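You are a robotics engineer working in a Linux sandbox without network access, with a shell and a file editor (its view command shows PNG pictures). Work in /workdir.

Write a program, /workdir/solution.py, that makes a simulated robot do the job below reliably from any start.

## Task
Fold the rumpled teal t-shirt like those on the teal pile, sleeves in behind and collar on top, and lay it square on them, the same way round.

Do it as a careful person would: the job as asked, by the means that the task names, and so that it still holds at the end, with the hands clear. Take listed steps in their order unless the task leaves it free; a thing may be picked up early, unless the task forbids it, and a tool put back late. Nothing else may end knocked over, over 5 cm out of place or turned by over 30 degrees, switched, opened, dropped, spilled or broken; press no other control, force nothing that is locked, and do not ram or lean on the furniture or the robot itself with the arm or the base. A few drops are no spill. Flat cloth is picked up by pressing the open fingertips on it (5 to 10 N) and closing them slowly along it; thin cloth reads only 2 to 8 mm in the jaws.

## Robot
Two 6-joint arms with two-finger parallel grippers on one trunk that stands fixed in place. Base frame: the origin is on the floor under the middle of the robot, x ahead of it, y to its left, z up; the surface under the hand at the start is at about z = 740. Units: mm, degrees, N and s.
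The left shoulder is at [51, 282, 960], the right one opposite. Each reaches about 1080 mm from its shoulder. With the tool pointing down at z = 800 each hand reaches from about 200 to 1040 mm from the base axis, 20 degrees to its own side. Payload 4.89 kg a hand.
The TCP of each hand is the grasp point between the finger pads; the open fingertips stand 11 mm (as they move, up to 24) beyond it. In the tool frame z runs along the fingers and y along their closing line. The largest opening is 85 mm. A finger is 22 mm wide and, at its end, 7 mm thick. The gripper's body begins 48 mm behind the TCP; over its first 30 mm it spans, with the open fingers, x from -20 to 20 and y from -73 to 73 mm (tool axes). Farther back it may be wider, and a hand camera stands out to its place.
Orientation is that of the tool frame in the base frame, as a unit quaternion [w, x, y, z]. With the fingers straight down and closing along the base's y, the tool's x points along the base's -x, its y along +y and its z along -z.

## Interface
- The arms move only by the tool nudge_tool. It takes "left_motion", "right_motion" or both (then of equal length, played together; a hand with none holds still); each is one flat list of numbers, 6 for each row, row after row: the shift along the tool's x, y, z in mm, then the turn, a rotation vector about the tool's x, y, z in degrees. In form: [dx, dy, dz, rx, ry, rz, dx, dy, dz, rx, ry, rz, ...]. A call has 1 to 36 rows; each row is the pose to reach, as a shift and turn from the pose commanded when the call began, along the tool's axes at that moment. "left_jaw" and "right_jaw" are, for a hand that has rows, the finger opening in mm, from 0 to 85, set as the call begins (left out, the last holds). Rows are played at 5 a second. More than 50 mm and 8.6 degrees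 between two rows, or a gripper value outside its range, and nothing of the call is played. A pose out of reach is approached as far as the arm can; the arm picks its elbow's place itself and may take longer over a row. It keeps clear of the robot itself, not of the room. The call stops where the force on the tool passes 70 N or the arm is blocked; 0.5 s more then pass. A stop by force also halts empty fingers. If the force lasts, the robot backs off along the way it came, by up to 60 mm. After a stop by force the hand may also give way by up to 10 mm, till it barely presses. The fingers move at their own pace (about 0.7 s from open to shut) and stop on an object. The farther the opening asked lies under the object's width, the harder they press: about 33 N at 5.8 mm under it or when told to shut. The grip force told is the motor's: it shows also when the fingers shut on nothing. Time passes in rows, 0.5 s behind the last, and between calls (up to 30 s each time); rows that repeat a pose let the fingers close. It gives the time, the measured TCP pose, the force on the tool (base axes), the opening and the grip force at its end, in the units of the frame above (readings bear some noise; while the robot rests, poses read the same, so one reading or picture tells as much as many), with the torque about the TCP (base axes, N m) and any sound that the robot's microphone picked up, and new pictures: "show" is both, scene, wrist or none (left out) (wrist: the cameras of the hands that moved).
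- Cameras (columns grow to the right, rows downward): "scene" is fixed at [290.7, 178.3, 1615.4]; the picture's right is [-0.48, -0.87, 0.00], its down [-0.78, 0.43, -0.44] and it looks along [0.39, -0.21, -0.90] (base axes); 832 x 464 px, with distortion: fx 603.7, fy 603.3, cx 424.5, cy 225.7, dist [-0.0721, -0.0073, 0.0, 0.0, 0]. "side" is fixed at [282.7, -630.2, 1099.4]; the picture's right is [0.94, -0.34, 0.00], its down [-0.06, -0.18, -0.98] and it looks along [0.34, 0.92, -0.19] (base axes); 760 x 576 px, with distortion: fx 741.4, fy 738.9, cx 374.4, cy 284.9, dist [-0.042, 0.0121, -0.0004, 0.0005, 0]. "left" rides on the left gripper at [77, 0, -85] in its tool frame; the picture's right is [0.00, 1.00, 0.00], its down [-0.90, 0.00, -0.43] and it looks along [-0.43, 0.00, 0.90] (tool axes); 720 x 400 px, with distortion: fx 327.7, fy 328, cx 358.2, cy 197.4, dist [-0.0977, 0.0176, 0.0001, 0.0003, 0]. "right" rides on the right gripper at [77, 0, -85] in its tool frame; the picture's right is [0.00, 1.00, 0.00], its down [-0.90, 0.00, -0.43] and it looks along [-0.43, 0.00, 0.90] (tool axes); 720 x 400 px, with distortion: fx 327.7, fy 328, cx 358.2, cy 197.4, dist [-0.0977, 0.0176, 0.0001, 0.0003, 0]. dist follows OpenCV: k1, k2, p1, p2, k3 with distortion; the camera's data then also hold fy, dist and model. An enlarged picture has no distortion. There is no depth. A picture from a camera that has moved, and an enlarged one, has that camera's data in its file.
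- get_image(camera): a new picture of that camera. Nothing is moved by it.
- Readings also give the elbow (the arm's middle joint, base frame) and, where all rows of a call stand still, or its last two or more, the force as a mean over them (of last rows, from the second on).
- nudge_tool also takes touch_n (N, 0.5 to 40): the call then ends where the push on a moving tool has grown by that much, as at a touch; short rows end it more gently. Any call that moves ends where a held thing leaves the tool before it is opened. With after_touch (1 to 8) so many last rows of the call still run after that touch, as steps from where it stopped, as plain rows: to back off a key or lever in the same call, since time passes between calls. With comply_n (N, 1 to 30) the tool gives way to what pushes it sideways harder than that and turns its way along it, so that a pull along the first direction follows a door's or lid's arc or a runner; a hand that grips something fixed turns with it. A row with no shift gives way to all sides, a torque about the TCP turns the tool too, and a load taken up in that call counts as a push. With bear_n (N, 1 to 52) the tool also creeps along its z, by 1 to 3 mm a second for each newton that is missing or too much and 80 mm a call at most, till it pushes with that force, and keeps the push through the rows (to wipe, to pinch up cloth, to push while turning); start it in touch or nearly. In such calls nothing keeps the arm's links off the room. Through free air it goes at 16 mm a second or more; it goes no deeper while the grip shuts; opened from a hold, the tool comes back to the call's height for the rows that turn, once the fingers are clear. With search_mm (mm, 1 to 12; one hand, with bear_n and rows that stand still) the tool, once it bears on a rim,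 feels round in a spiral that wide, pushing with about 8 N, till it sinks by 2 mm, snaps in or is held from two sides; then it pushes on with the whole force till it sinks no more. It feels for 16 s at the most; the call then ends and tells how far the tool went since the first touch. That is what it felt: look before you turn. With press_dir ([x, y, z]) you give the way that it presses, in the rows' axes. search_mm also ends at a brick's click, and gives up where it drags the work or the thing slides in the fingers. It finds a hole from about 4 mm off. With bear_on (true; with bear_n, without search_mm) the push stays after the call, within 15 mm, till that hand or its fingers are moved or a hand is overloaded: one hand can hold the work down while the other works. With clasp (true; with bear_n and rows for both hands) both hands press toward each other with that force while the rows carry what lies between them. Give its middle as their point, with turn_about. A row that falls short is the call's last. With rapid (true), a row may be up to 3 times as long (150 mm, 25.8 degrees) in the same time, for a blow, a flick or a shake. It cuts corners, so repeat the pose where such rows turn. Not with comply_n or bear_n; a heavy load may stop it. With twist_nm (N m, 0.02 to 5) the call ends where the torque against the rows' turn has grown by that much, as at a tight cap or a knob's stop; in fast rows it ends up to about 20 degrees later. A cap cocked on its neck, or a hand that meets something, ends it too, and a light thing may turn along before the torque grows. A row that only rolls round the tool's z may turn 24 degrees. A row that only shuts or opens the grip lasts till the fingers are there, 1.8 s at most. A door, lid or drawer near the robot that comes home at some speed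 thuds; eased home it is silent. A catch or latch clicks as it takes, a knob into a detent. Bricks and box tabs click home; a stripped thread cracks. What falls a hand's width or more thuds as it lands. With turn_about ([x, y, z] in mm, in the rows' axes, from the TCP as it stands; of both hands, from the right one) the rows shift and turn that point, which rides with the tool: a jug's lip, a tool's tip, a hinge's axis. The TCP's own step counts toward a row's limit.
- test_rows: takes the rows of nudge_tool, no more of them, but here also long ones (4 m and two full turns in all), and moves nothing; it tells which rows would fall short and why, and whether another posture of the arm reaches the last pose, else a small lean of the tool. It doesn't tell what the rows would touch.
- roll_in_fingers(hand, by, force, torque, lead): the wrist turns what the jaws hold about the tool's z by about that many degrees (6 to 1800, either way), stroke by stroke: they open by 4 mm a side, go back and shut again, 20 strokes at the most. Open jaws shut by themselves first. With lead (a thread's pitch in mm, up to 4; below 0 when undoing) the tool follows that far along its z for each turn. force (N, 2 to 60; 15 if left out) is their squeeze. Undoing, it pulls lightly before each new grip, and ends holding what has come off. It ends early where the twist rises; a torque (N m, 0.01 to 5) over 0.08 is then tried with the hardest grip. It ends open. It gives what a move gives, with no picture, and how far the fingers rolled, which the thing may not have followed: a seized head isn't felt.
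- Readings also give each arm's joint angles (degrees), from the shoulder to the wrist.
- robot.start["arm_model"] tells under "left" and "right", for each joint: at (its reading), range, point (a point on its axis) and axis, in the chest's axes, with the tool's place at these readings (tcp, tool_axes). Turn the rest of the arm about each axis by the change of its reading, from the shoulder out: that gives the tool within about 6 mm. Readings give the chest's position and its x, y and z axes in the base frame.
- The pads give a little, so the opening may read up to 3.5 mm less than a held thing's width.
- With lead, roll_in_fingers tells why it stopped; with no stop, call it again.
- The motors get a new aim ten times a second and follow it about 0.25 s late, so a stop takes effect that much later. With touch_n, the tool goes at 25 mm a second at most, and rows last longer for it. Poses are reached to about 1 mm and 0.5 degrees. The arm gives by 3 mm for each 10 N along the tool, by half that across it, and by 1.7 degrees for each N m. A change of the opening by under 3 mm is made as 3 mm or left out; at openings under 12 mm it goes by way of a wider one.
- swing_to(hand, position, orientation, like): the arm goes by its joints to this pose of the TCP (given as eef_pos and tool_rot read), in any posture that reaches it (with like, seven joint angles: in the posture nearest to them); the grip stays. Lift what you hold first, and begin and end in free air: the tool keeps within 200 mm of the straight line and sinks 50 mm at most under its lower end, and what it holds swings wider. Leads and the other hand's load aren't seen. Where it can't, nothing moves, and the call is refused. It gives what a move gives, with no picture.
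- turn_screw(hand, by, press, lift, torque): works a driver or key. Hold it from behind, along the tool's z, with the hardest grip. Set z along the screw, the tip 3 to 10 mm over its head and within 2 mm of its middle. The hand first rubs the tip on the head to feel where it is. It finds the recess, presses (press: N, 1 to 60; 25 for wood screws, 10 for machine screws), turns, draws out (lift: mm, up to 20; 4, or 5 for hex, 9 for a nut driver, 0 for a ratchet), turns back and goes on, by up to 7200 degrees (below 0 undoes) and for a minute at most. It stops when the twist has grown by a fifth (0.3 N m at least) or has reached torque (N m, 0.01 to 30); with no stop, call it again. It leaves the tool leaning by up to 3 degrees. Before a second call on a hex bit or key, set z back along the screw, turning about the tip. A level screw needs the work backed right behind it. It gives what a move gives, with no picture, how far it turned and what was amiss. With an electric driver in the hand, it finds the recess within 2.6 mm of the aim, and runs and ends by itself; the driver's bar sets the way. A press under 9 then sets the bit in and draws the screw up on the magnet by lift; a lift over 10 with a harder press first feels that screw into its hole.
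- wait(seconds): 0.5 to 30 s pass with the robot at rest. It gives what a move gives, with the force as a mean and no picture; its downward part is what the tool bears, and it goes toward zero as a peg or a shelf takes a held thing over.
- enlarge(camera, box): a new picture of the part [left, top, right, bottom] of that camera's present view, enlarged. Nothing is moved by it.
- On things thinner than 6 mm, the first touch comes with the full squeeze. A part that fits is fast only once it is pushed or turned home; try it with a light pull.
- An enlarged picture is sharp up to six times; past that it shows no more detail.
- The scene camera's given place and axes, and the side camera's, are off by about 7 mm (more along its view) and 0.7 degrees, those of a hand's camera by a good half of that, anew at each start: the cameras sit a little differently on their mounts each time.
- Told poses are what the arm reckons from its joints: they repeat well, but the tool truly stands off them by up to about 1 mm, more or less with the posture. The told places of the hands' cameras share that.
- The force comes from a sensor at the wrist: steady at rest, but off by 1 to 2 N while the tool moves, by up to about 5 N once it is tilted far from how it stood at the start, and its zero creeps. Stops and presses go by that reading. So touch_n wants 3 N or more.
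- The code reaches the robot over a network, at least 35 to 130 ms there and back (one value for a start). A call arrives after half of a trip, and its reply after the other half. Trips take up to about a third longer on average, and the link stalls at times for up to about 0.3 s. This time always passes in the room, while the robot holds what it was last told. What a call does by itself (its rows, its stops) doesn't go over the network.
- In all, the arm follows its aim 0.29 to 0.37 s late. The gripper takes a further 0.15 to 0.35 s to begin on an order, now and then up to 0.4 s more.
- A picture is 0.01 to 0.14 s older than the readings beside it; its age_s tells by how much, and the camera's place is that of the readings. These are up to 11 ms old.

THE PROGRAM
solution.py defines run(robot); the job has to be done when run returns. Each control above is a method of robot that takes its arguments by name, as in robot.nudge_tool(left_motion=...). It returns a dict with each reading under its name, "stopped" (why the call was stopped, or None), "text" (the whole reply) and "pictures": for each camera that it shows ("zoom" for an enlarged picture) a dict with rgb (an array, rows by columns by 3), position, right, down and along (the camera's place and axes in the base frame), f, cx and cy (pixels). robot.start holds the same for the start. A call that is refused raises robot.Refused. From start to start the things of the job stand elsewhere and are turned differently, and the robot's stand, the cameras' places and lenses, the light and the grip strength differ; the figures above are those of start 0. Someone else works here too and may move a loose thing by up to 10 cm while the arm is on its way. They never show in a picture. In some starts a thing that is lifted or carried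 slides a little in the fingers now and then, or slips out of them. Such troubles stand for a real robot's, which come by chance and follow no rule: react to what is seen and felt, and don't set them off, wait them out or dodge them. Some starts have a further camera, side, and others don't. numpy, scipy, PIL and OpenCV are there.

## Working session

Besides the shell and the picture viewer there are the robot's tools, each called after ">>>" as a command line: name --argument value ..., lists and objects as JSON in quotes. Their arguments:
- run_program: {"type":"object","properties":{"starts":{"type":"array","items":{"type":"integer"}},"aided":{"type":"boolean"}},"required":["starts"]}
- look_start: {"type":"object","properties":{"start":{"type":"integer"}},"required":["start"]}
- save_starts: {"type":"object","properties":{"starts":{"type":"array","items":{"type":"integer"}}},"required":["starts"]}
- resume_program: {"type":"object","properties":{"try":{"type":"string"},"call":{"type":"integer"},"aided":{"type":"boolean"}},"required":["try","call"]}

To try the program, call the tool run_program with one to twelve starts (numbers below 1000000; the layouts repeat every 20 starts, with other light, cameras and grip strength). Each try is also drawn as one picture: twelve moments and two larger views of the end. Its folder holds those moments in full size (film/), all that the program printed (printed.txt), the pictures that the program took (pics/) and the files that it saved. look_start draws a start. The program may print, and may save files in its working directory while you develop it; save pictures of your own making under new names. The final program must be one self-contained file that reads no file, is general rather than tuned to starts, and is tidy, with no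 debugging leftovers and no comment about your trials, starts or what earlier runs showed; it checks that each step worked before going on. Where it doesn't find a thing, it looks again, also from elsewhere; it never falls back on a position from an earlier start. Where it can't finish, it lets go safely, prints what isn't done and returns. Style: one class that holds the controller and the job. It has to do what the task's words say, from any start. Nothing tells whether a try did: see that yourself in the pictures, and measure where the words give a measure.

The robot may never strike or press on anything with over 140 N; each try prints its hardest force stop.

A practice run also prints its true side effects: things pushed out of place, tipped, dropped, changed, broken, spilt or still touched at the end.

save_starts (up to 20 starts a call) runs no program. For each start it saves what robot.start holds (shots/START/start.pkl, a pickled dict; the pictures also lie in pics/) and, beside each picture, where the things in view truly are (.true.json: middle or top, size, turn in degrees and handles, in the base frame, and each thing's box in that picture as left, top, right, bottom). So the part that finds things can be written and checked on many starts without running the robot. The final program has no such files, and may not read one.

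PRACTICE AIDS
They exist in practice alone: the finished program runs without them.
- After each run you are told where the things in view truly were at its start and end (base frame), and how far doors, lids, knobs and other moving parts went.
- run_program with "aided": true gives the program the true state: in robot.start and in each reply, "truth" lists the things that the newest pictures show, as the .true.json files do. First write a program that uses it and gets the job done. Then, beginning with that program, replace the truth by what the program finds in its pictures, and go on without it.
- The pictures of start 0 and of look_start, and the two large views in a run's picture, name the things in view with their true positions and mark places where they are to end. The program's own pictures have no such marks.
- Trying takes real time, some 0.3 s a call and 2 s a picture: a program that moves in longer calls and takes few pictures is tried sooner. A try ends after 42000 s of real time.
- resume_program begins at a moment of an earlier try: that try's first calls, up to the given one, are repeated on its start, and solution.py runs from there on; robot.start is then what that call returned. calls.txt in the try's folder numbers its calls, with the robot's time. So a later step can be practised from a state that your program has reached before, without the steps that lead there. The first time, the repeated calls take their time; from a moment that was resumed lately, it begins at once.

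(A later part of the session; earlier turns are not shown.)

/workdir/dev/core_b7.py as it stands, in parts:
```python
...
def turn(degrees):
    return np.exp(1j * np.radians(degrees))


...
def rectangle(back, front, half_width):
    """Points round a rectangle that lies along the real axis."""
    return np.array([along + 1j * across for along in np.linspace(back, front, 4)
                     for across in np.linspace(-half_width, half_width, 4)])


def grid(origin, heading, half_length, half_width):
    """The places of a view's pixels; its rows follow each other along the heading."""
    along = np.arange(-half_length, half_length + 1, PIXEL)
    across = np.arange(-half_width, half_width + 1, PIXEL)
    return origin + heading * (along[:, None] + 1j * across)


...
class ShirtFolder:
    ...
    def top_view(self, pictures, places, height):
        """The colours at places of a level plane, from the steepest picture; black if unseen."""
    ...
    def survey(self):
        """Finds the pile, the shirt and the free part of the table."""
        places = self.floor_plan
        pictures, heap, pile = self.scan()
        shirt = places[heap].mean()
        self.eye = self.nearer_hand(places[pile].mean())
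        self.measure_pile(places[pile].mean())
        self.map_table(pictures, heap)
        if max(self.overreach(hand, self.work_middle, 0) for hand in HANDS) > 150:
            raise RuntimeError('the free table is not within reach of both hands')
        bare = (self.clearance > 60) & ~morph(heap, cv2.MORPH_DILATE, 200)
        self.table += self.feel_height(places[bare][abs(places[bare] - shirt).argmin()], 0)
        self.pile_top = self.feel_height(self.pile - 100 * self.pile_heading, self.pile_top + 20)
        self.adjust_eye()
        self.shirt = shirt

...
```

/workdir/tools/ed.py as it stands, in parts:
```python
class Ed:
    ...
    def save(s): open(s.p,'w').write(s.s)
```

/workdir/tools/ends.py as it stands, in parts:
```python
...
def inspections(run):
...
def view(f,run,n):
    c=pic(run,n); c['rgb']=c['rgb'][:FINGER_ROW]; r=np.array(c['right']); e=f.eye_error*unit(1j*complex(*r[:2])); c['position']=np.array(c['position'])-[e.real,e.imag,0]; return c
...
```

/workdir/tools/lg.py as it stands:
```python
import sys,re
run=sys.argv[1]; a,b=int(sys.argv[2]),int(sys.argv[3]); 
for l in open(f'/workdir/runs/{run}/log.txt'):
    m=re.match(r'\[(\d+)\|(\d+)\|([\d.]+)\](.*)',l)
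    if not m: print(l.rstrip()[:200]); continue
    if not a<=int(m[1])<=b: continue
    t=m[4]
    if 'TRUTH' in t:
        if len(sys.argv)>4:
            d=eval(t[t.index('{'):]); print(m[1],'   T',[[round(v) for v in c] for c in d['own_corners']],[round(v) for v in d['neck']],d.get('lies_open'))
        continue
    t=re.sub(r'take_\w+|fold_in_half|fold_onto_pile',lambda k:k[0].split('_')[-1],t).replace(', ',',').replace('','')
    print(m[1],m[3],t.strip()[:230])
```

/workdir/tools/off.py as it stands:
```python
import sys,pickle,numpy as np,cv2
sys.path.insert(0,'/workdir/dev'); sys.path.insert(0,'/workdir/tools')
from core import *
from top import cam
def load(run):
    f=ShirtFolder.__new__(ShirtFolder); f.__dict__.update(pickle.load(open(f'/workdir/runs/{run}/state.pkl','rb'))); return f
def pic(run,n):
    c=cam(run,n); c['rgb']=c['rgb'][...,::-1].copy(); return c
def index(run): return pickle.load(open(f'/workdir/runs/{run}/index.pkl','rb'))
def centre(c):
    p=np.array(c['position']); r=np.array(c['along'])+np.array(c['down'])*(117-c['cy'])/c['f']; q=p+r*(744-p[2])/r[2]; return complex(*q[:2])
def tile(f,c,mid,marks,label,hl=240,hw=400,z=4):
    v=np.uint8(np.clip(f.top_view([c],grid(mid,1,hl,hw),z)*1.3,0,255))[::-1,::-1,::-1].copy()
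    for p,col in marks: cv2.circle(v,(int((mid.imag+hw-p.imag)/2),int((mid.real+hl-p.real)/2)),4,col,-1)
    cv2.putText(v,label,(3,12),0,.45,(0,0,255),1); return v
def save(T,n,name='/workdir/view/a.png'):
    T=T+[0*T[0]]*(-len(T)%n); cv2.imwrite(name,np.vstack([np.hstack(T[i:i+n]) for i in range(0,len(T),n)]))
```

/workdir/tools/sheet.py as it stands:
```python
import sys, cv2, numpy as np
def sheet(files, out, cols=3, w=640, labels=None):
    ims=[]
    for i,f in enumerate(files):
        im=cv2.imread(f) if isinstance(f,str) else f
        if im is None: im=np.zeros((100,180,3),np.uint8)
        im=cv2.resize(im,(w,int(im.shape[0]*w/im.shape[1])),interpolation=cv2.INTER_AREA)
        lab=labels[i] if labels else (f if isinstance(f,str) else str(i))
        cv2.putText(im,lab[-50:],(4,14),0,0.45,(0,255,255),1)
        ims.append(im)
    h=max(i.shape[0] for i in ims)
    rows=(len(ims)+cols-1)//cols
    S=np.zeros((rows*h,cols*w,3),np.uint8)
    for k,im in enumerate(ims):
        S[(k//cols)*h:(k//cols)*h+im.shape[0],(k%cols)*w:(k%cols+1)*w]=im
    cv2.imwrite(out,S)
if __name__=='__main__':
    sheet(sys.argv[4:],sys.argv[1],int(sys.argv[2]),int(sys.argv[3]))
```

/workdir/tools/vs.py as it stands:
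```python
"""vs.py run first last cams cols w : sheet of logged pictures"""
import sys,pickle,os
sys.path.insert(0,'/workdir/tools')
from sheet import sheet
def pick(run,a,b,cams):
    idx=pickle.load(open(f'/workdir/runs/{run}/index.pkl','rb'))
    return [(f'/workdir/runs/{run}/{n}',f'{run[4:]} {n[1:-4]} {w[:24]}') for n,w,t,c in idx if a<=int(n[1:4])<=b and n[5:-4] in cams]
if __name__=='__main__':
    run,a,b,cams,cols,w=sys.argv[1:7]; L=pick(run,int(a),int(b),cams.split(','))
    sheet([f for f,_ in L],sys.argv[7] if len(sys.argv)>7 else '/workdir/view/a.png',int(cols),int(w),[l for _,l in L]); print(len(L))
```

View /workdir/view/b.png

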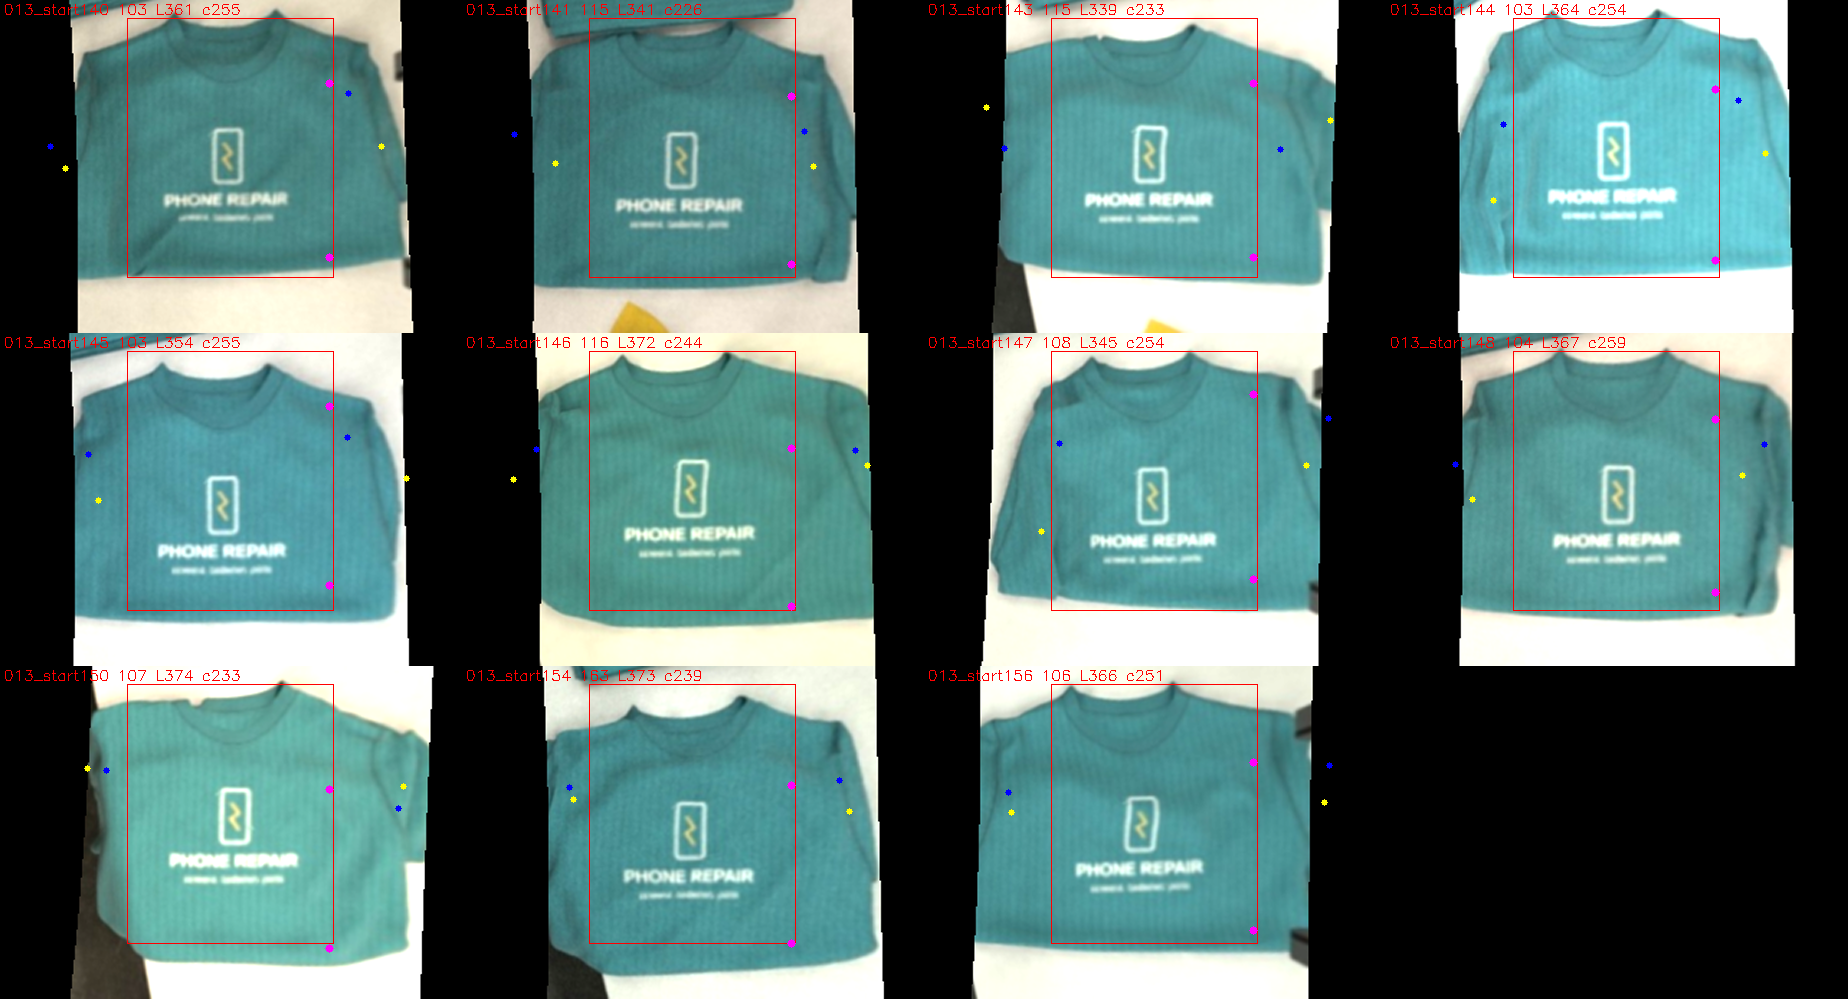

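View /workdir/view/a.png

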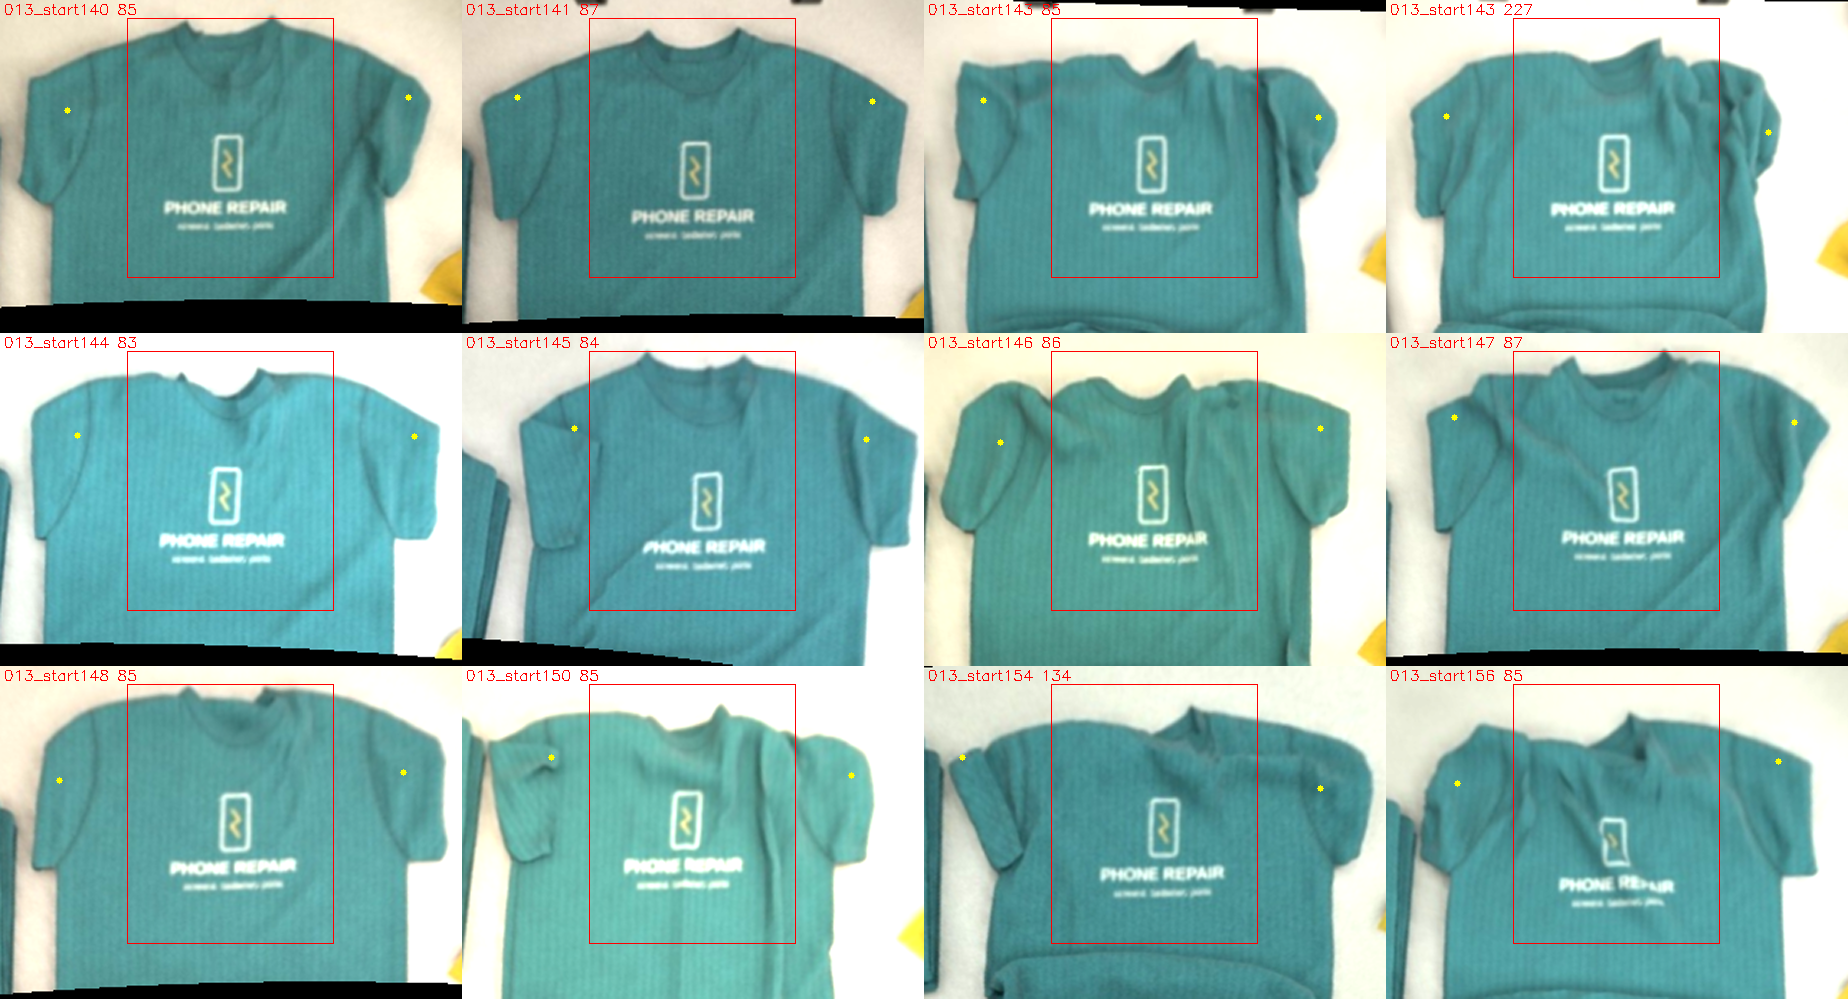

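```bash
cd /workdir; python3 tools/profile.py side hang 013 140 141 143 144 145 146 147 148 150 154 156; grep -l "half.*half" runs/*/printed.txt | while read f; do echo $f; tail -1 $f | cut -c1-250; done
```

```text
runs/010_start85/printed.txt
heap tail T777 T724 hem T466 half up T279 pile L396 !the left hand fell short heap tail T755 T589 hem T597 T714 T684 hem T472 half up T397 end 368 12043
runs/010_start87/printed.txt
heap tail T698 T553 half down T366 pile !the print does not lie flat heap !the shirt lies out of reach heap !the shirt lies out of reach heap heap heap heap heap heap heap heap tail T793 T616 hem T469 half up T352 pile L373 off(20-4j) end 378 9771
runs/011_start107/printed.txt
heap tail T807 T729 hem T454 down half T408 half T333 half T347 L352 pile w7.6/7.2 off(-0+12j)/2/0.93 t246 !again frompile tail end 268 10029
runs/011_start110/printed.txt
heap tail T761 T717 hem T463 up half T350 half T416 L374 pile w7.6/7.3 off(7+18j)/3/0.92 t203 faults:sticks !it sticks out frompile tail T724 end 259 10189
runs/013_start143/printed.txt
heap tail T798 T711 hem T458 down half T436 slide-155 L338 pile A w6.5/7.8 off(-6+34j)/4/0.89 t215 faults:sticks slide156 !it sticks out frompile tail T616 T566 T602 hem T417 down half end 366 10225
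```

View /workdir/view/a.png

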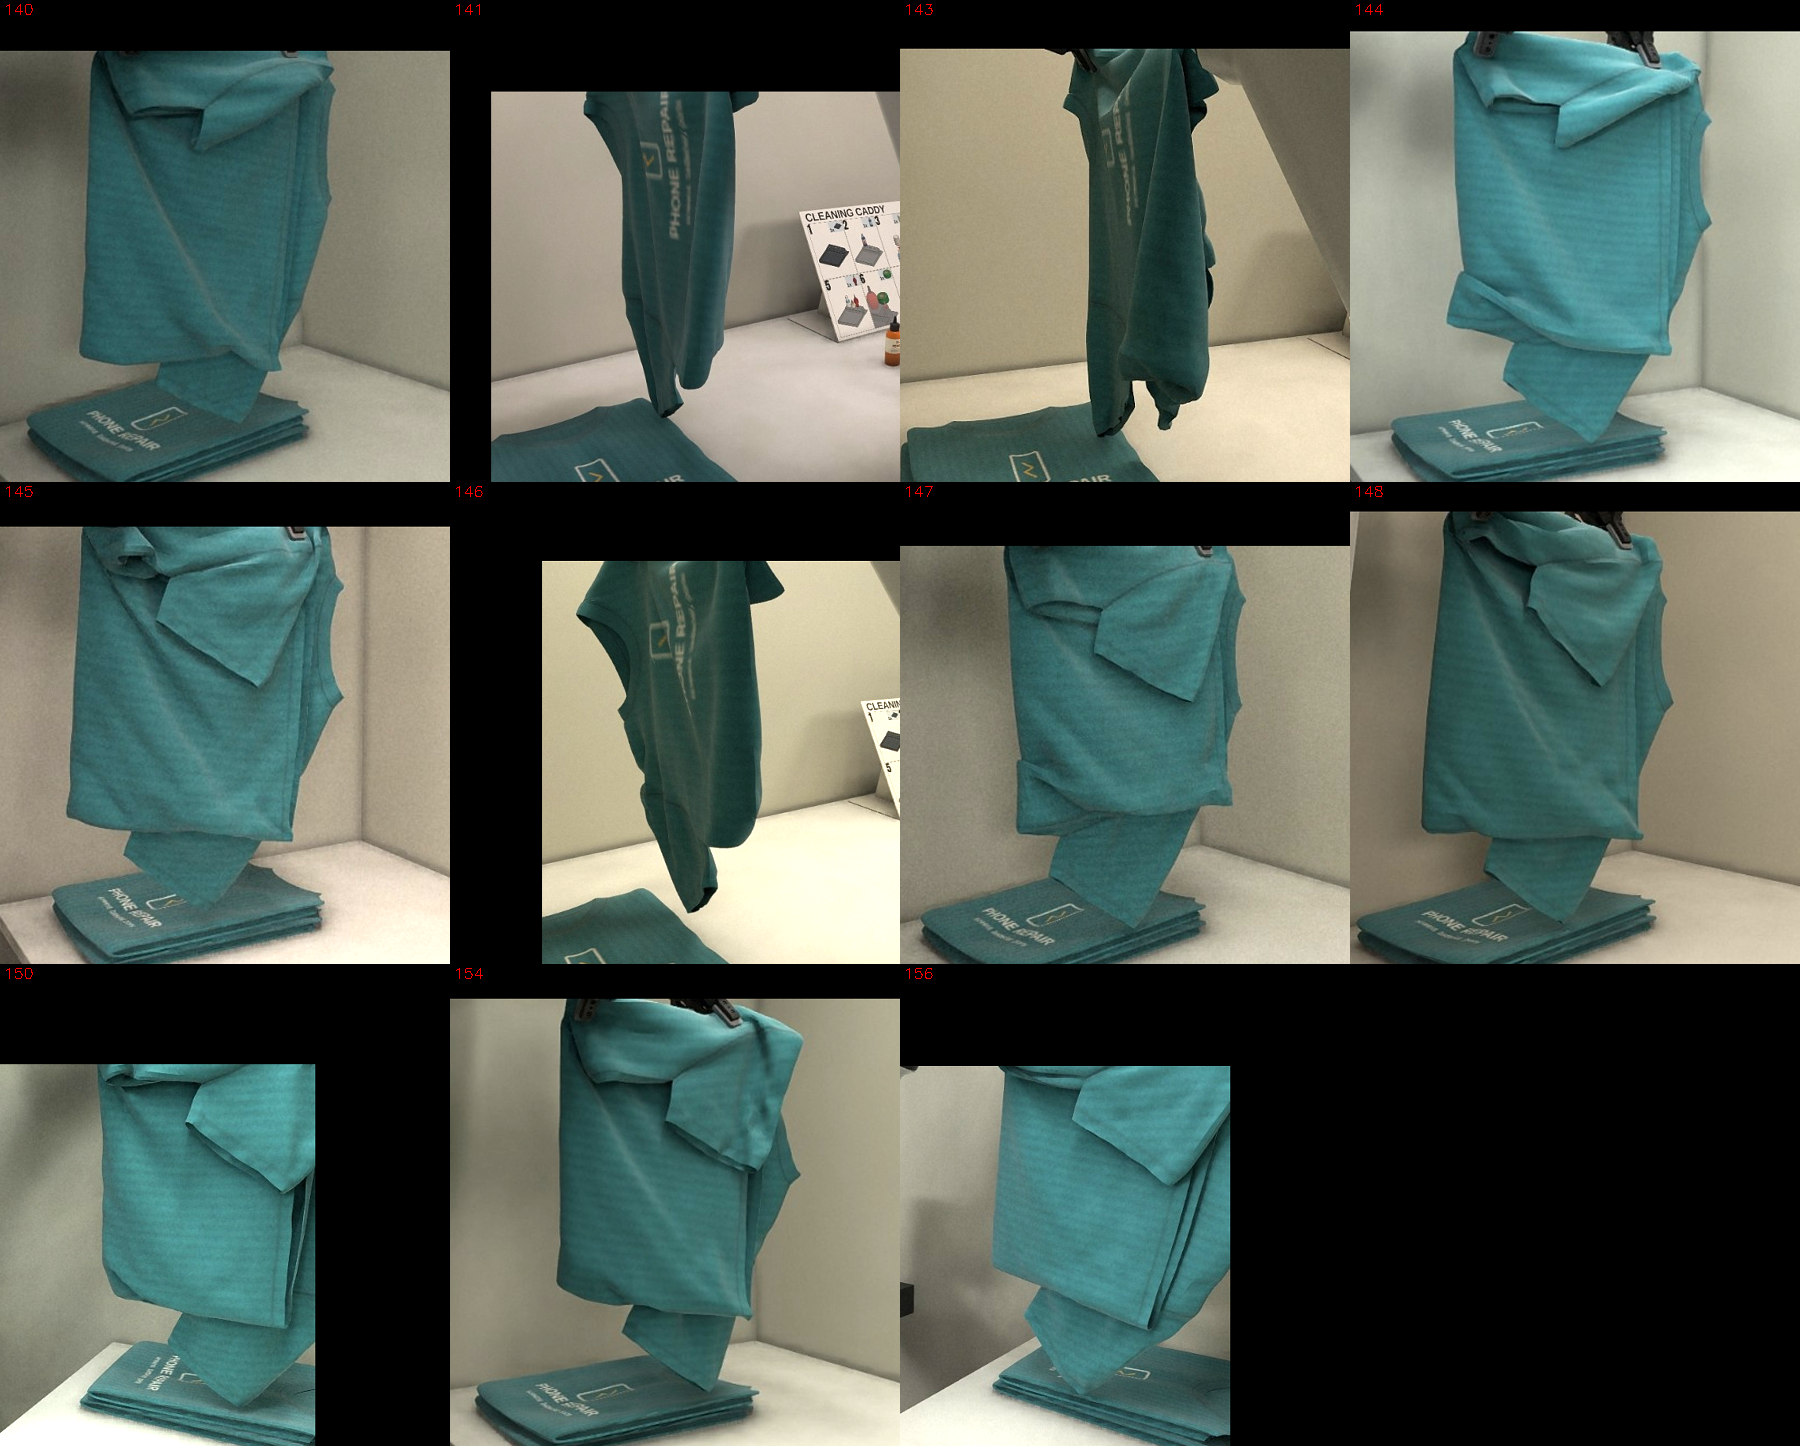

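```bash
cd /workdir; for r in 011_start107 011_start110; do grep -E "grip |TAUT|match|half fold|STORY half" runs/$r/log.txt | sed -n '/STORY half/,/half fold/p' | cut -c1-150 | head -32; done; for d in runs/013_*; do echo $d $(grep -A12 "STORY down" $d/log.txt | grep "turn_face_up" | head -2 | sed 's/F\[[^]]*\]//g; s/attempt[a-z_\/]*//; s/w[0-9.]*//g') $(grep -B40 "STORY down" $d/log.txt | grep plan | head -1 | cut -d']' -f2); done
```

```text
[85|4777|137.3]    STORY half
[85|4777|137.3]    grip (192+192j)
[85|4777|137.3]    grip (192-192j)
[94|5183|152.3]    TAUT 409 ['left', 'right']
[104|5499|163.2]    match (561+383j) 1.0 1.0
[106|5504|165.3]    match (696-69j) 77.0 0.97
[106|5504|165.3]    STORY half
[106|5504|165.3]    grip (188+192j)
[106|5504|165.3]    grip (196-160j)
[114|6019|178.8]    TAUT 333 ['left', 'right']
[124|6395|189.5]    match (561+383j) 1.0 1.0
[126|6401|191.7]    match (674-76j) 72.0 0.99
[126|6401|191.7]    STORY half
[126|6401|191.7]    grip (186+188j)
[126|6401|191.7]    grip (185-172j)
[134|6932|205.5]    TAUT 347 ['left', 'right']
[144|7379|216.3]    match (561+383j) 1.0 1.0
[146|7388|219.4]    match (688-67j) 74.5 0.98
[146|7388|219.4]    half fold at (702-17j) 75 length 352 pile 356 short 0
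[82|4385|122.1]    STORY half
[82|4385|122.1]    grip (140-192j)
[82|4385|122.1]    grip (178+128j)
[90|4796|135.5]    TAUT 350 ['left', 'right']
[100|5079|146.2]    match (710+384j) 1.0 1.0
[102|5086|148.2]    match (753+27j) 100.0 0.94
[102|5086|148.2]    STORY half
[102|5086|148.2]    grip (152-192j)
[102|5086|148.2]    grip (144+188j)
[110|5410|160.1]    TAUT 417 ['left', 'right']
[120|5757|171.9]    match (710+384j) 1.0 1.0
[122|5764|174.0]    match (751+27j) 97.5 0.95
[122|5764|174.0]    half fold at (745+67j) 98 length 374 pile 358 short 15
runs/013_start140 [77|4714|134.1] L[908, 175, 1460] R[920, -306, 1460] [80|4850|137.8] L[443, 141, 888] R[453, -294, 889] plan (516-76j) 1
runs/013_start141 [79|4536|133.1] L[863, 514, 1462] R[873, 24, 1460] [82|4651|136.7] L[425, 494, 888] R[435, 55, 891] plan (500+276j) 1
runs/013_start142
runs/013_start143 [77|4348|128.7] L[983, 322, 1460] R[914, -130, 1459] [80|4470|132.2] L[591, 373, 890] R[528, -58, 890] plan (628+148j) -9
runs/013_start144 [75|4507|129.0] L[827, 180, 1461] R[840, -311, 1461] [78|4625|132.5] L[362, 139, 889] R[374, -294, 889] plan (436-76j) 2
runs/013_start145 [76|4641|132.7] L[952, 161, 1460] R[962, -292, 1460] [79|4784|136.4] L[491, 141, 887] R[498, -295, 890] plan (564-76j) 1
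runs/013_start146 [78|4699|138.2] L[940, 307, 1461] R[952, -176, 1462] [81|4829|141.9] L[522, 287, 889] R[532, -151, 889] plan (596+68j) 1
runs/013_start147 [79|4851|132.8] L[944, 144, 1460] R[947, -319, 1459] [82|4972|136.4] L[478, 120, 888] R[483, -310, 890] plan (548-92j) 1
runs/013_start148 [77|4417|129.1] L[930, 165, 1459] R[931, -312, 1460] [80|4532|132.5] L[462, 142, 890] R[466, -293, 888] plan (532-76j) 0
runs/013_start150 [77|4440|127.5] L[961, 208, 1460] R[976, -271, 1460] [80|4553|130.9] L[571, 154, 889] R[582, -278, 889] plan (644-60j) 2
runs/013_start154 [126|6948|199.9] L[960, 214, 1460] R[970, -250, 1462] [129|7023|203.3] L[572, 204, 887] R[578, -232, 889] plan (644-12j) 1
runs/013_start156 [77|4287|123.4] L[965, 224, 1462] R[967, -258, 1461] [80|4414|127.0] L[541, 186, 890] R[542, -246, 891] plan (612-28j) 0
```

```bash
cd /workdir; python3 tools/halves.py top 011_start107 011_start110
```

```text
(no output)
```

View /workdir/view/a.png

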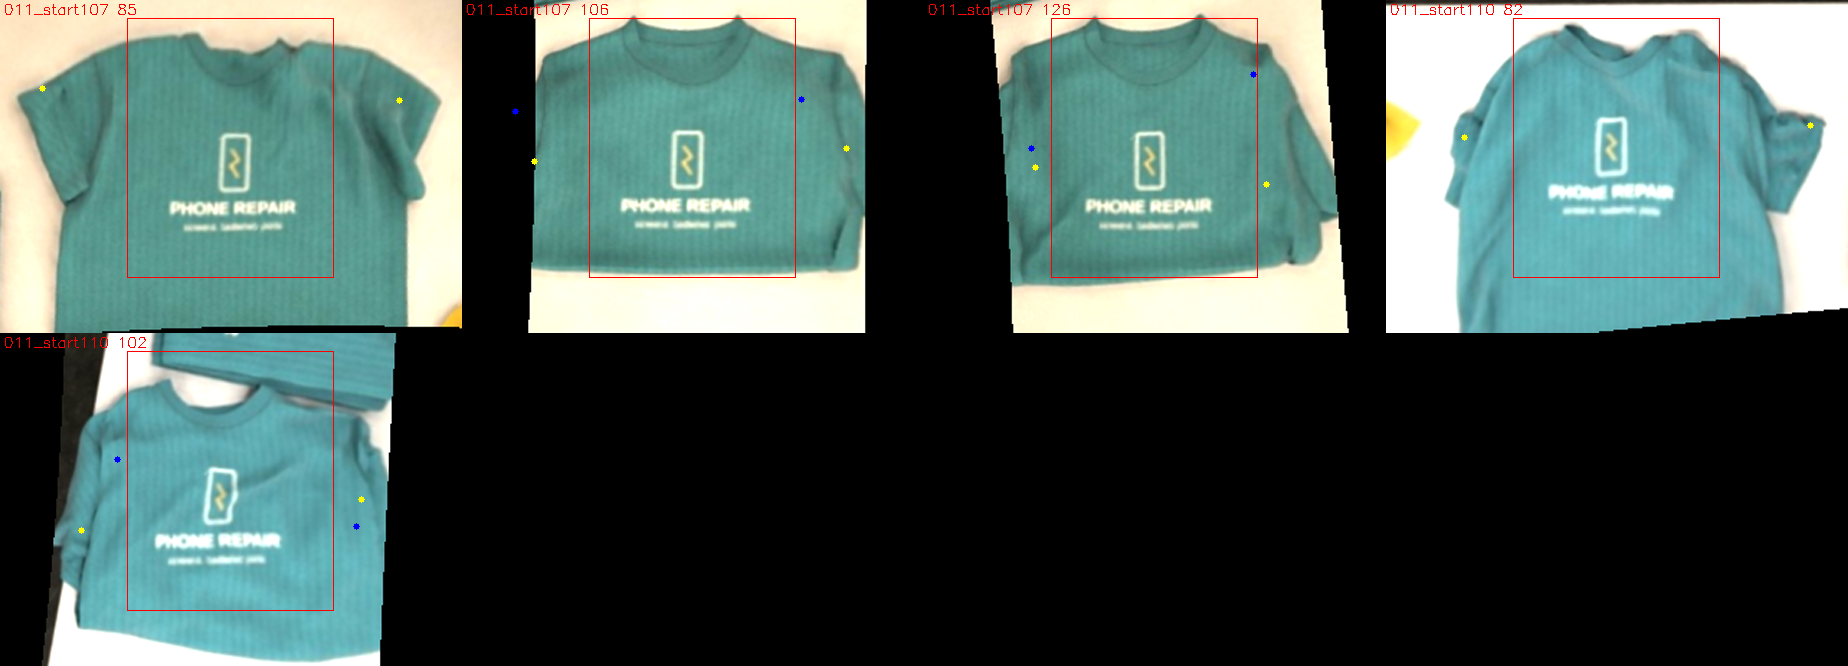

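```bash
cd /workdir; for r in 156 143; do n=$(grep -n "frompile" runs/013_start$r/log.txt | head -1 | sed 's/.*\[\([0-9]*\)|.*/\1/'); echo == $r $n; python3 tools/lg.py 013_start$r $n 240 T | awk '/TAUT|STORY|corner| end |hem|plan|TROUBLE/ && !/attempt/ {print; if (/TAUT/) f=1; next} /lay_out\/lay |pinch\/shift/ {print; f=1; next} f&&/ T /{print; f=0}' | sed 's/F\[[^]]*\]//g; s/attempt//' | cut -c1-170; done
```

```text
== 156 128
128 185.3 STORY frompile
132 192.5 /pile/pinch/shift L[827,350,807]  w40.5 R[390,-435,1160]  w35.1
133 193.4 /pile/pinch/shift L[827,350,806]  w40.5 R[390,-435,1160]  w35.1
134 195.0 /pile/pinch/shift L[828,351,808]  w5.1 R[390,-435,1160]  w35.1
134 195.0 STORY tail
134 195.0 plan (948+196j) 45
135    T [[459, -243, 854], [572, -269, 955], [545, -267, 1417], [571, -190, 1109]] [584, -260, 1474] 0.06
139 203.5 end (660-26j) expected (617-138j)
140 205.5 corner (658-32j) 32
143 209.0 /tail/second/corners/pinch/shift L[949,195,1221]  w4.5 R[674,-22,765]  w40.5
144 214.7 /tail/second/corners/pinch/shift L[949,195,1221]  w4.5 R[675,-22,767]  w4.8
144    T [[658, -32, 747], [833, 20, 742], [973, 189, 1052], [914, 181, 747]] [1014, 190, 1108] 0.16
144 214.7 plan (612-28j) 0
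148 223.0 TAUT 697 ['left','right']
149    T [[529, -376, 1439], [568, -141, 1068], [531, 251, 1314], [508, 14, 1113]] [558, 303, 1335] 0.12
151 226.6 /lay_out/lay L[968,191,889]  w3.9 R[974,-250,890]  w3.3
151    T [[959, -248, 869], [759, -151, 742], [908, 239, 775], [745, 8, 745]] [956, 247, 787] 0.31
155 230.7 end (729-145j) expected (682-28j)
157 234.6 corner (735-143j) 9
157 234.6 corner (1022+163j) 145
160 238.2 /lay_out/corners/pinch/shift L[1008,174,768]  w39.9 R[753,-140,764]  w40.8
161 239.1 /lay_out/corners/pinch/shift L[1008,174,768]  w39.9 R[753,-140,764]  w40.8
162 241.2 /lay_out/corners/pinch/shift L[1000,165,769]  w6.3 R[754,-140,766]  w3.9
162    T [[1019, -344, 742], [758, -140, 740], [924, 247, 776], [744, 8, 744]] [960, 261, 753] 0.34
162 241.2 plan (612-28j) 0
168 250.2 TAUT 608 ['right','left']
169    T [[561, -208, 1036], [526, -322, 1402], [508, 203, 1322], [525, -154, 1364]] [510, 209, 1363] 0.14
171 253.9 /lay_out/lay L[971,194,890]  w5.1 R[975,-252,891]  w2.7
171    T [[703, -219, 742], [958, -253, 833], [930, 226, 744], [920, -138, 762]] [918, 195, 777] 0.32
175 258.8 end (673-158j) expected (682-28j)
175 258.8 hem None
176 261.3 corner (673-160j) -4
179 265.3 /lay_out/second/corners/pinch/shift L[972,194,891]  w5.1 R[692,-160,766]  w2.7
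179    T [[700, -204, 742], [957, -257, 755], [930, 226, 744], [919, -138, 760]] [918, 195, 778] 0.32
179 265.3 plan (612-28j) 0
185 273.8 TAUT 681 ['left','right']
186    T [[552, -358, 1394], [630, -149, 1182], [513, 221, 1339], [630, -16, 1330]] [511, 225, 1390] 0.16
188 277.4 /lay_out/lay L[971,196,890]  w5.1 R[972,-253,888]  w2.7
188    T [[982, -271, 823], [880, -147, 742], [935, 229, 743], [1016, -42, 766]] [920, 205, 781] 0.2
192 281.3 end (810-81j) expected (682-28j)
192 281.3 hem None
195 287.9 corner (814-77j) -24
198 291.9 /lay_out/second/corners/pinch/shift L[831,-84,765]  w40.5 R[392,-437,1162]  w44.7
199 293.4 /lay_out/second/corners/pinch/shift L[832,-84,766]  w3.6 R[392,-437,1162]  w44.7
199    T [[967, -276, 771], [878, -145, 742], [931, 228, 741], [1012, -44, 766]] [902, 211, 749] 0.22
199 293.4 STORY tail
199 293.4 plan (948+196j) 45
204 302.9 end (667-5j) expected (617-138j)
205 304.8 corner (661-5j) 15
208 311.1 /tail/second/corners/pinch/shift L[950,196,1223]  w2.7 R[681,1,766]  w7.2
208    T [[861, 139, 880], [970, 168, 1151], [876, 6, 759], [826, -48, 750]] [746, 16, 761] 0.19
208 311.1 plan (612-28j) 0
213 319.1 TAUT 729 ['left','right']
214    T [[599, 129, 1161], [575, 291, 1401], [596, -95, 1177], [557, -321, 1237]] [594, -335, 1407] 0.19
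216 322.7 /lay_out/lay L[973,196,891]  w2.7 R[971,-251,888]  w6.9
216    T [[855, 133, 745], [998, 195, 812], [871, -91, 741], [905, -314, 747]] [1030, -239, 831] 0.22
220 327.1 end (821+103j) expected (682-28j)
221 329.0 corner (823+107j) -17
224 337.2 /lay_out/second/corners/pinch/shift L[842,101,766]  w6.3 R[971,-250,888]  w6.9
224    T [[849, 116, 741], [996, 197, 751], [871, -91, 741], [905, -314, 747]] [1030, -239, 831] 0.23
224 337.2 plan (612-28j) 0
== 143 146
146 232.3 STORY frompile
150 238.6 /pile/pinch/shift L[880,516,806]  w39.7 R[390,-360,1159]  w34.7
151 239.6 /pile/pinch/shift L[880,516,806]  w40.0 R[390,-360,1159]  w34.7
152 240.5 /pile/pinch/shift L[880,516,806]  w40.0 R[390,-361,1159]  w34.7
153 246.3 /pile/pinch/shift L[881,515,808]  w7.1 R[390,-361,1159]  w34.7
153    T [[655, 526, 782], [666, 636, 803], [816, 638, 787], [768, 529, 780]] [902, 601, 781] 0.28
153 246.3 STORY tail
153 246.3 plan (1028+340j) 46
158 255.3 end (794+132j) expected (704-1j)
159 257.3 corner (786+134j) 48
162 262.1 /tail/second/corners/pinch/shift L[1029,339,1220]  w5.6 R[800,147,767]  w5.6
162    T [[789, 132, 752], [902, 115, 742], [1093, 378, 1087], [1068, 358, 765]] [1078, 371, 1138] 0.15
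162 262.1 plan (628+148j) -9
165 268.5 TAUT 616 ['left','right']
166    T [[494, -143, 1441], [582, -117, 1291], [624, 428, 1300], [526, 200, 1110]] [628, 452, 1352] 0.15
168 272.4 /lay_out/lay L[1016,316,888]  w5.6 R[952,-128,890]  w4.7
168    T [[933, -125, 873], [928, -175, 748], [1038, 356, 745], [742, 167, 741]] [1028, 352, 794] 0.29
172 276.8 end (735+148j) expected (697+138j)
173 278.4 corner (737+146j) 13
176 283.6 /lay_out/second/corners/pinch/shift L[756,150,766]  w3.1 R[952,-128,890]  w4.7
176    T [[933, -125, 873], [928, -175, 748], [1037, 355, 741], [744, 150, 741]] [1004, 389, 743] 0.29
176 283.6 plan (628+148j) -9
182 292.3 TAUT 566 ['right','left']
183    T [[496, -126, 1442], [533, -202, 1295], [568, 79, 873], [600, 453, 1430]] [616, 364, 1093] 0.14
185 295.9 /lay_out/lay L[1016,322,888]  w3.1 R[952,-132,889]  w4.3
185    T [[933, -129, 871], [948, -210, 745], [584, 83, 741], [1014, 327, 856]] [746, 351, 742] 0.63
189 300.1 end (575+148j) expected (697+138j)
189 300.1 hem None
190 301.9 corner (565+144j) -1
193 310.4 /lay_out/second/corners/pinch/shift L[1016,323,888]  w3.1 R[585,144,767]  w6.8
193    T [[1001, -194, 756], [946, -210, 744], [583, 101, 741], [1014, 327, 857]] [743, 346, 742] 0.64
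193 310.4 plan (628+148j) -9
197 317.6 TAUT 603 ['left','right']
198    T [[656, 344, 943], [582, -70, 922], [501, -133, 1381], [602, 464, 1429]] [553, 106, 1338] 0.11
200 322.0 /lay_out/lay L[1017,317,889]  w3.1 R[953,-126,891]  w4.3
200    T [[640, 341, 741], [584, -67, 743], [928, -134, 823], [1016, 321, 858]] [929, 48, 746] 0.62
204 326.3 end (558-62j) expected (697+138j)
204 326.3 hem {'left': (634+339j),'right': (560-66j)}
206 330.3 corner (634+341j) -56
206 330.3 corner (554-52j) 23
209 336.8 /lay_out/corners/pinch/shift L[644,314,766]  w6.5 R[575,-32,768]  w4.3
209    T [[630, 330, 742], [582, -39, 741], [931, -145, 769], [1008, 346, 758]] [927, 48, 746] 0.65
209 336.8 plan (628+148j) -9
212 342.4 TAUT 418 ['left','right']
213    T [[576, 368, 1433], [537, -43, 1418], [552, -84, 906], [602, 367, 915]] [563, 180, 809] 0.11
215 346.0 /lay_out/lay L[1056,298,892]  w7.8 R[993,-121,893]  w4.0
215    T [[1049, 296, 863], [1009, -120, 851], [722, -93, 742], [738, 372, 757]] [570, 170, 742] 0.58
218 346.0 STORY down
227 358.4 STORY half
230 364.0 /fold_to_length/half/pinch/shift L[974,278,766]  w40.3 R[920,-94,765]  w40.9
231 365.8 /fold_to_length/half/pinch/shift L[973,267,768]  w4.7 R[922,-83,767]  w2.8
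231    T [[583, 372, 782], [494, 14, 726], [852, -107, 741], [914, 324, 741]] [977, 132, 742] 0.61
231 365.8 plan (708+36j) 76
```

```bash
cd /workdir; python3 tools/vs.py 013_start156 128 230 scene 5 380
```

```text
12
```

View /workdir/view/a.png

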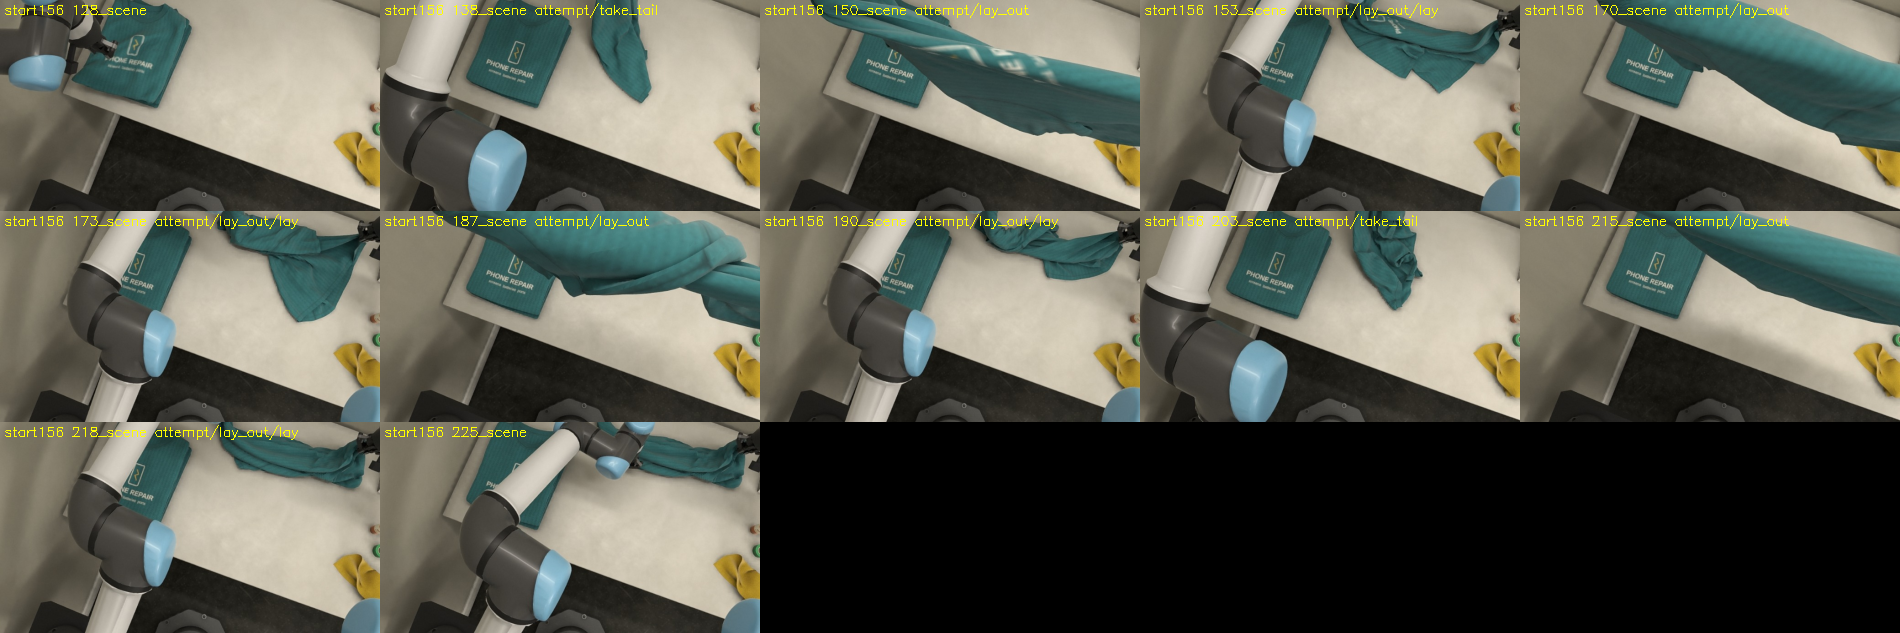

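```bash
cd /workdir; cat > tools/insp.py <<'E'
import sys,glob
sys.path.insert(0,'/workdir/tools')
from ends import *
for d in sorted(glob.glob('/workdir/runs/013_*')):
    run=d.split('/')[-1]; f=load(run)
    for n,(P,E),t,truth in inspections(run)[:1]:
        o=[]
        for k in (n,n+2):
            c=view(f,run,k); q=(complex(*c['position'][:2])-P)/E; o.append((round(q.real),round(q.imag),round(c['position'][2]-778)))
        print(run,P,np.round(np.angle(E,deg=True),1),*o,np.round(f.eye_error,1),np.round(f.pile_print),round(f.pile_length),round(f.pile_width),round(f.table+f.pile_top,1))
E
python3 tools/insp.py; python3 - <<'E'
import json
for t in json.load(open('/workdir/shots/0/pics/000_scene.true.json'))['things']:
    if 'teal' in t['name']: print(t)
E
```

```text
013_start140 (646+386j) 1.5 (-4, -145, 578) (-131, 2, 519) (-3+3j) (-83-2j) 348 276 778.4
013_start141 (602+499j) 2.5 (1, -151, 584) (-139, 0, 522) (-9-1j) (-85+0j) 356 282 778.6
013_start143 (752+428j) 1.5 (-35, -149, 583) (-133, 2, 523) (-4+2j) (-85-1j) 352 278 778.5
013_start144 (547+384j) 1.5 (-4, -146, 583) (-132, 5, 522) (-3+5j) (-86+1j) 360 284 778.7
013_start145 (646+385j) 1.5 (9, -149, 582) (-136, -11, 522) (-6-10j) (-85+0j) 356 282 778.6
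013_start146 (699+466j) 1.5 (-2, -146, 582) (-132, 1, 522) (-2+2j) (-86+0j) 360 288 777.9
013_start147 (647+383j) 0.7 (4, -147, 582) (-132, -4, 522) (-2-4j) (-87+1j) 354 280 778.5
013_start148 (645+384j) 0.3 (2, -145, 583) (-129, -4, 523) (1-3j) (-86+0j) 358 282 778.1
013_start150 (797+388j) 1.5 (-71, -136, 583) (-128, 7, 523) (2+6j) (-86-1j) 352 278 779.0
013_start154 (795+388j) 1.2 (-61, -144, 581) (-132, -5, 522) (-3-5j) (-87+1j) 364 288 777.8
013_start156 (694+434j) 0.3 (0, -155, 583) (-141, 0, 522) (-10+0j) (-83+0j) 354 280 778.7
{'name': 'teal t-shirt', 'centre': [675.0, -2.0, 779.0], 'corners': [[806.0, -63.0, 743.0], [638.0, 157.0, 753.0], [533.0, 10.0, 745.0], [666.0, -129.0, 787.0]], 'top_z': 852.0, 'own_corners': [[587.0, 97.0, 742.0], [644.0, 37.0, 742.0], [631.0, -55.0, 741.0], [664.0, 143.0, 741.0]], 'lies_open': 0.14, 'neck': [776.0, -69.0, 742.0], 'box': [320, 133, 482, 301]}
{'name': 'folded teal t-shirt', 'centre': [650.0, 386.0, 769.0], 'size': [286.0, 372.0, 20.0], 'yaw': -89.0, 'tilt': 0, 'foot_top_z': [760.0, 779.0], 'box': [64, 222, 317, 430]}
{'name': 'folded teal t-shirt', 'centre': [656.0, 378.0, 749.0], 'size': [286.0, 372.0, 20.0], 'yaw': -91.0, 'tilt': 0, 'foot_top_z': [736.0, 762.0], 'box': [235, 229, 321, 442]}
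```

```bash
cd /workdir; cat > /tmp/v.py <<'E'
import sys,glob
sys.path.insert(0,'/workdir/tools')
from ends import *
T=[]
for i in (140,144,147):
    run=f'013_start{i}'; f=load(run); P={140:650+386j,144:550+386j,147:650+386j}[i]; E=turn(1)
    idx=index(run); a=[int(x[0][1:4]) for x in idx if 'adjust_eye' in x[1]]; n=inspections(run)[0][0]
    for k,z in ((a[0],30),(a[-1],30),(n,50),(n+2,50)):
        v=f.top_view([view(f,run,k)],grid(P,E,230,200),z); v=np.uint8(np.clip(v*1.4,0,255))[::-1,::-1,::-1].copy(); s=1.15; v=cv2.resize(v,None,fx=2*s,fy=2*s,interpolation=cv2.INTER_CUBIC)
        cv2.rectangle(v,(int((201-143)*s),int((231-186)*s)),(int((201+143)*s),int((231+186)*s)),(0,0,255),1); cv2.putText(v,f'{i} {k} z{z}',(3,14),0,.5,(0,0,255),1); T.append(v)
save(T,4)
E
python3 /tmp/v.py
```

```text
(no output)
```

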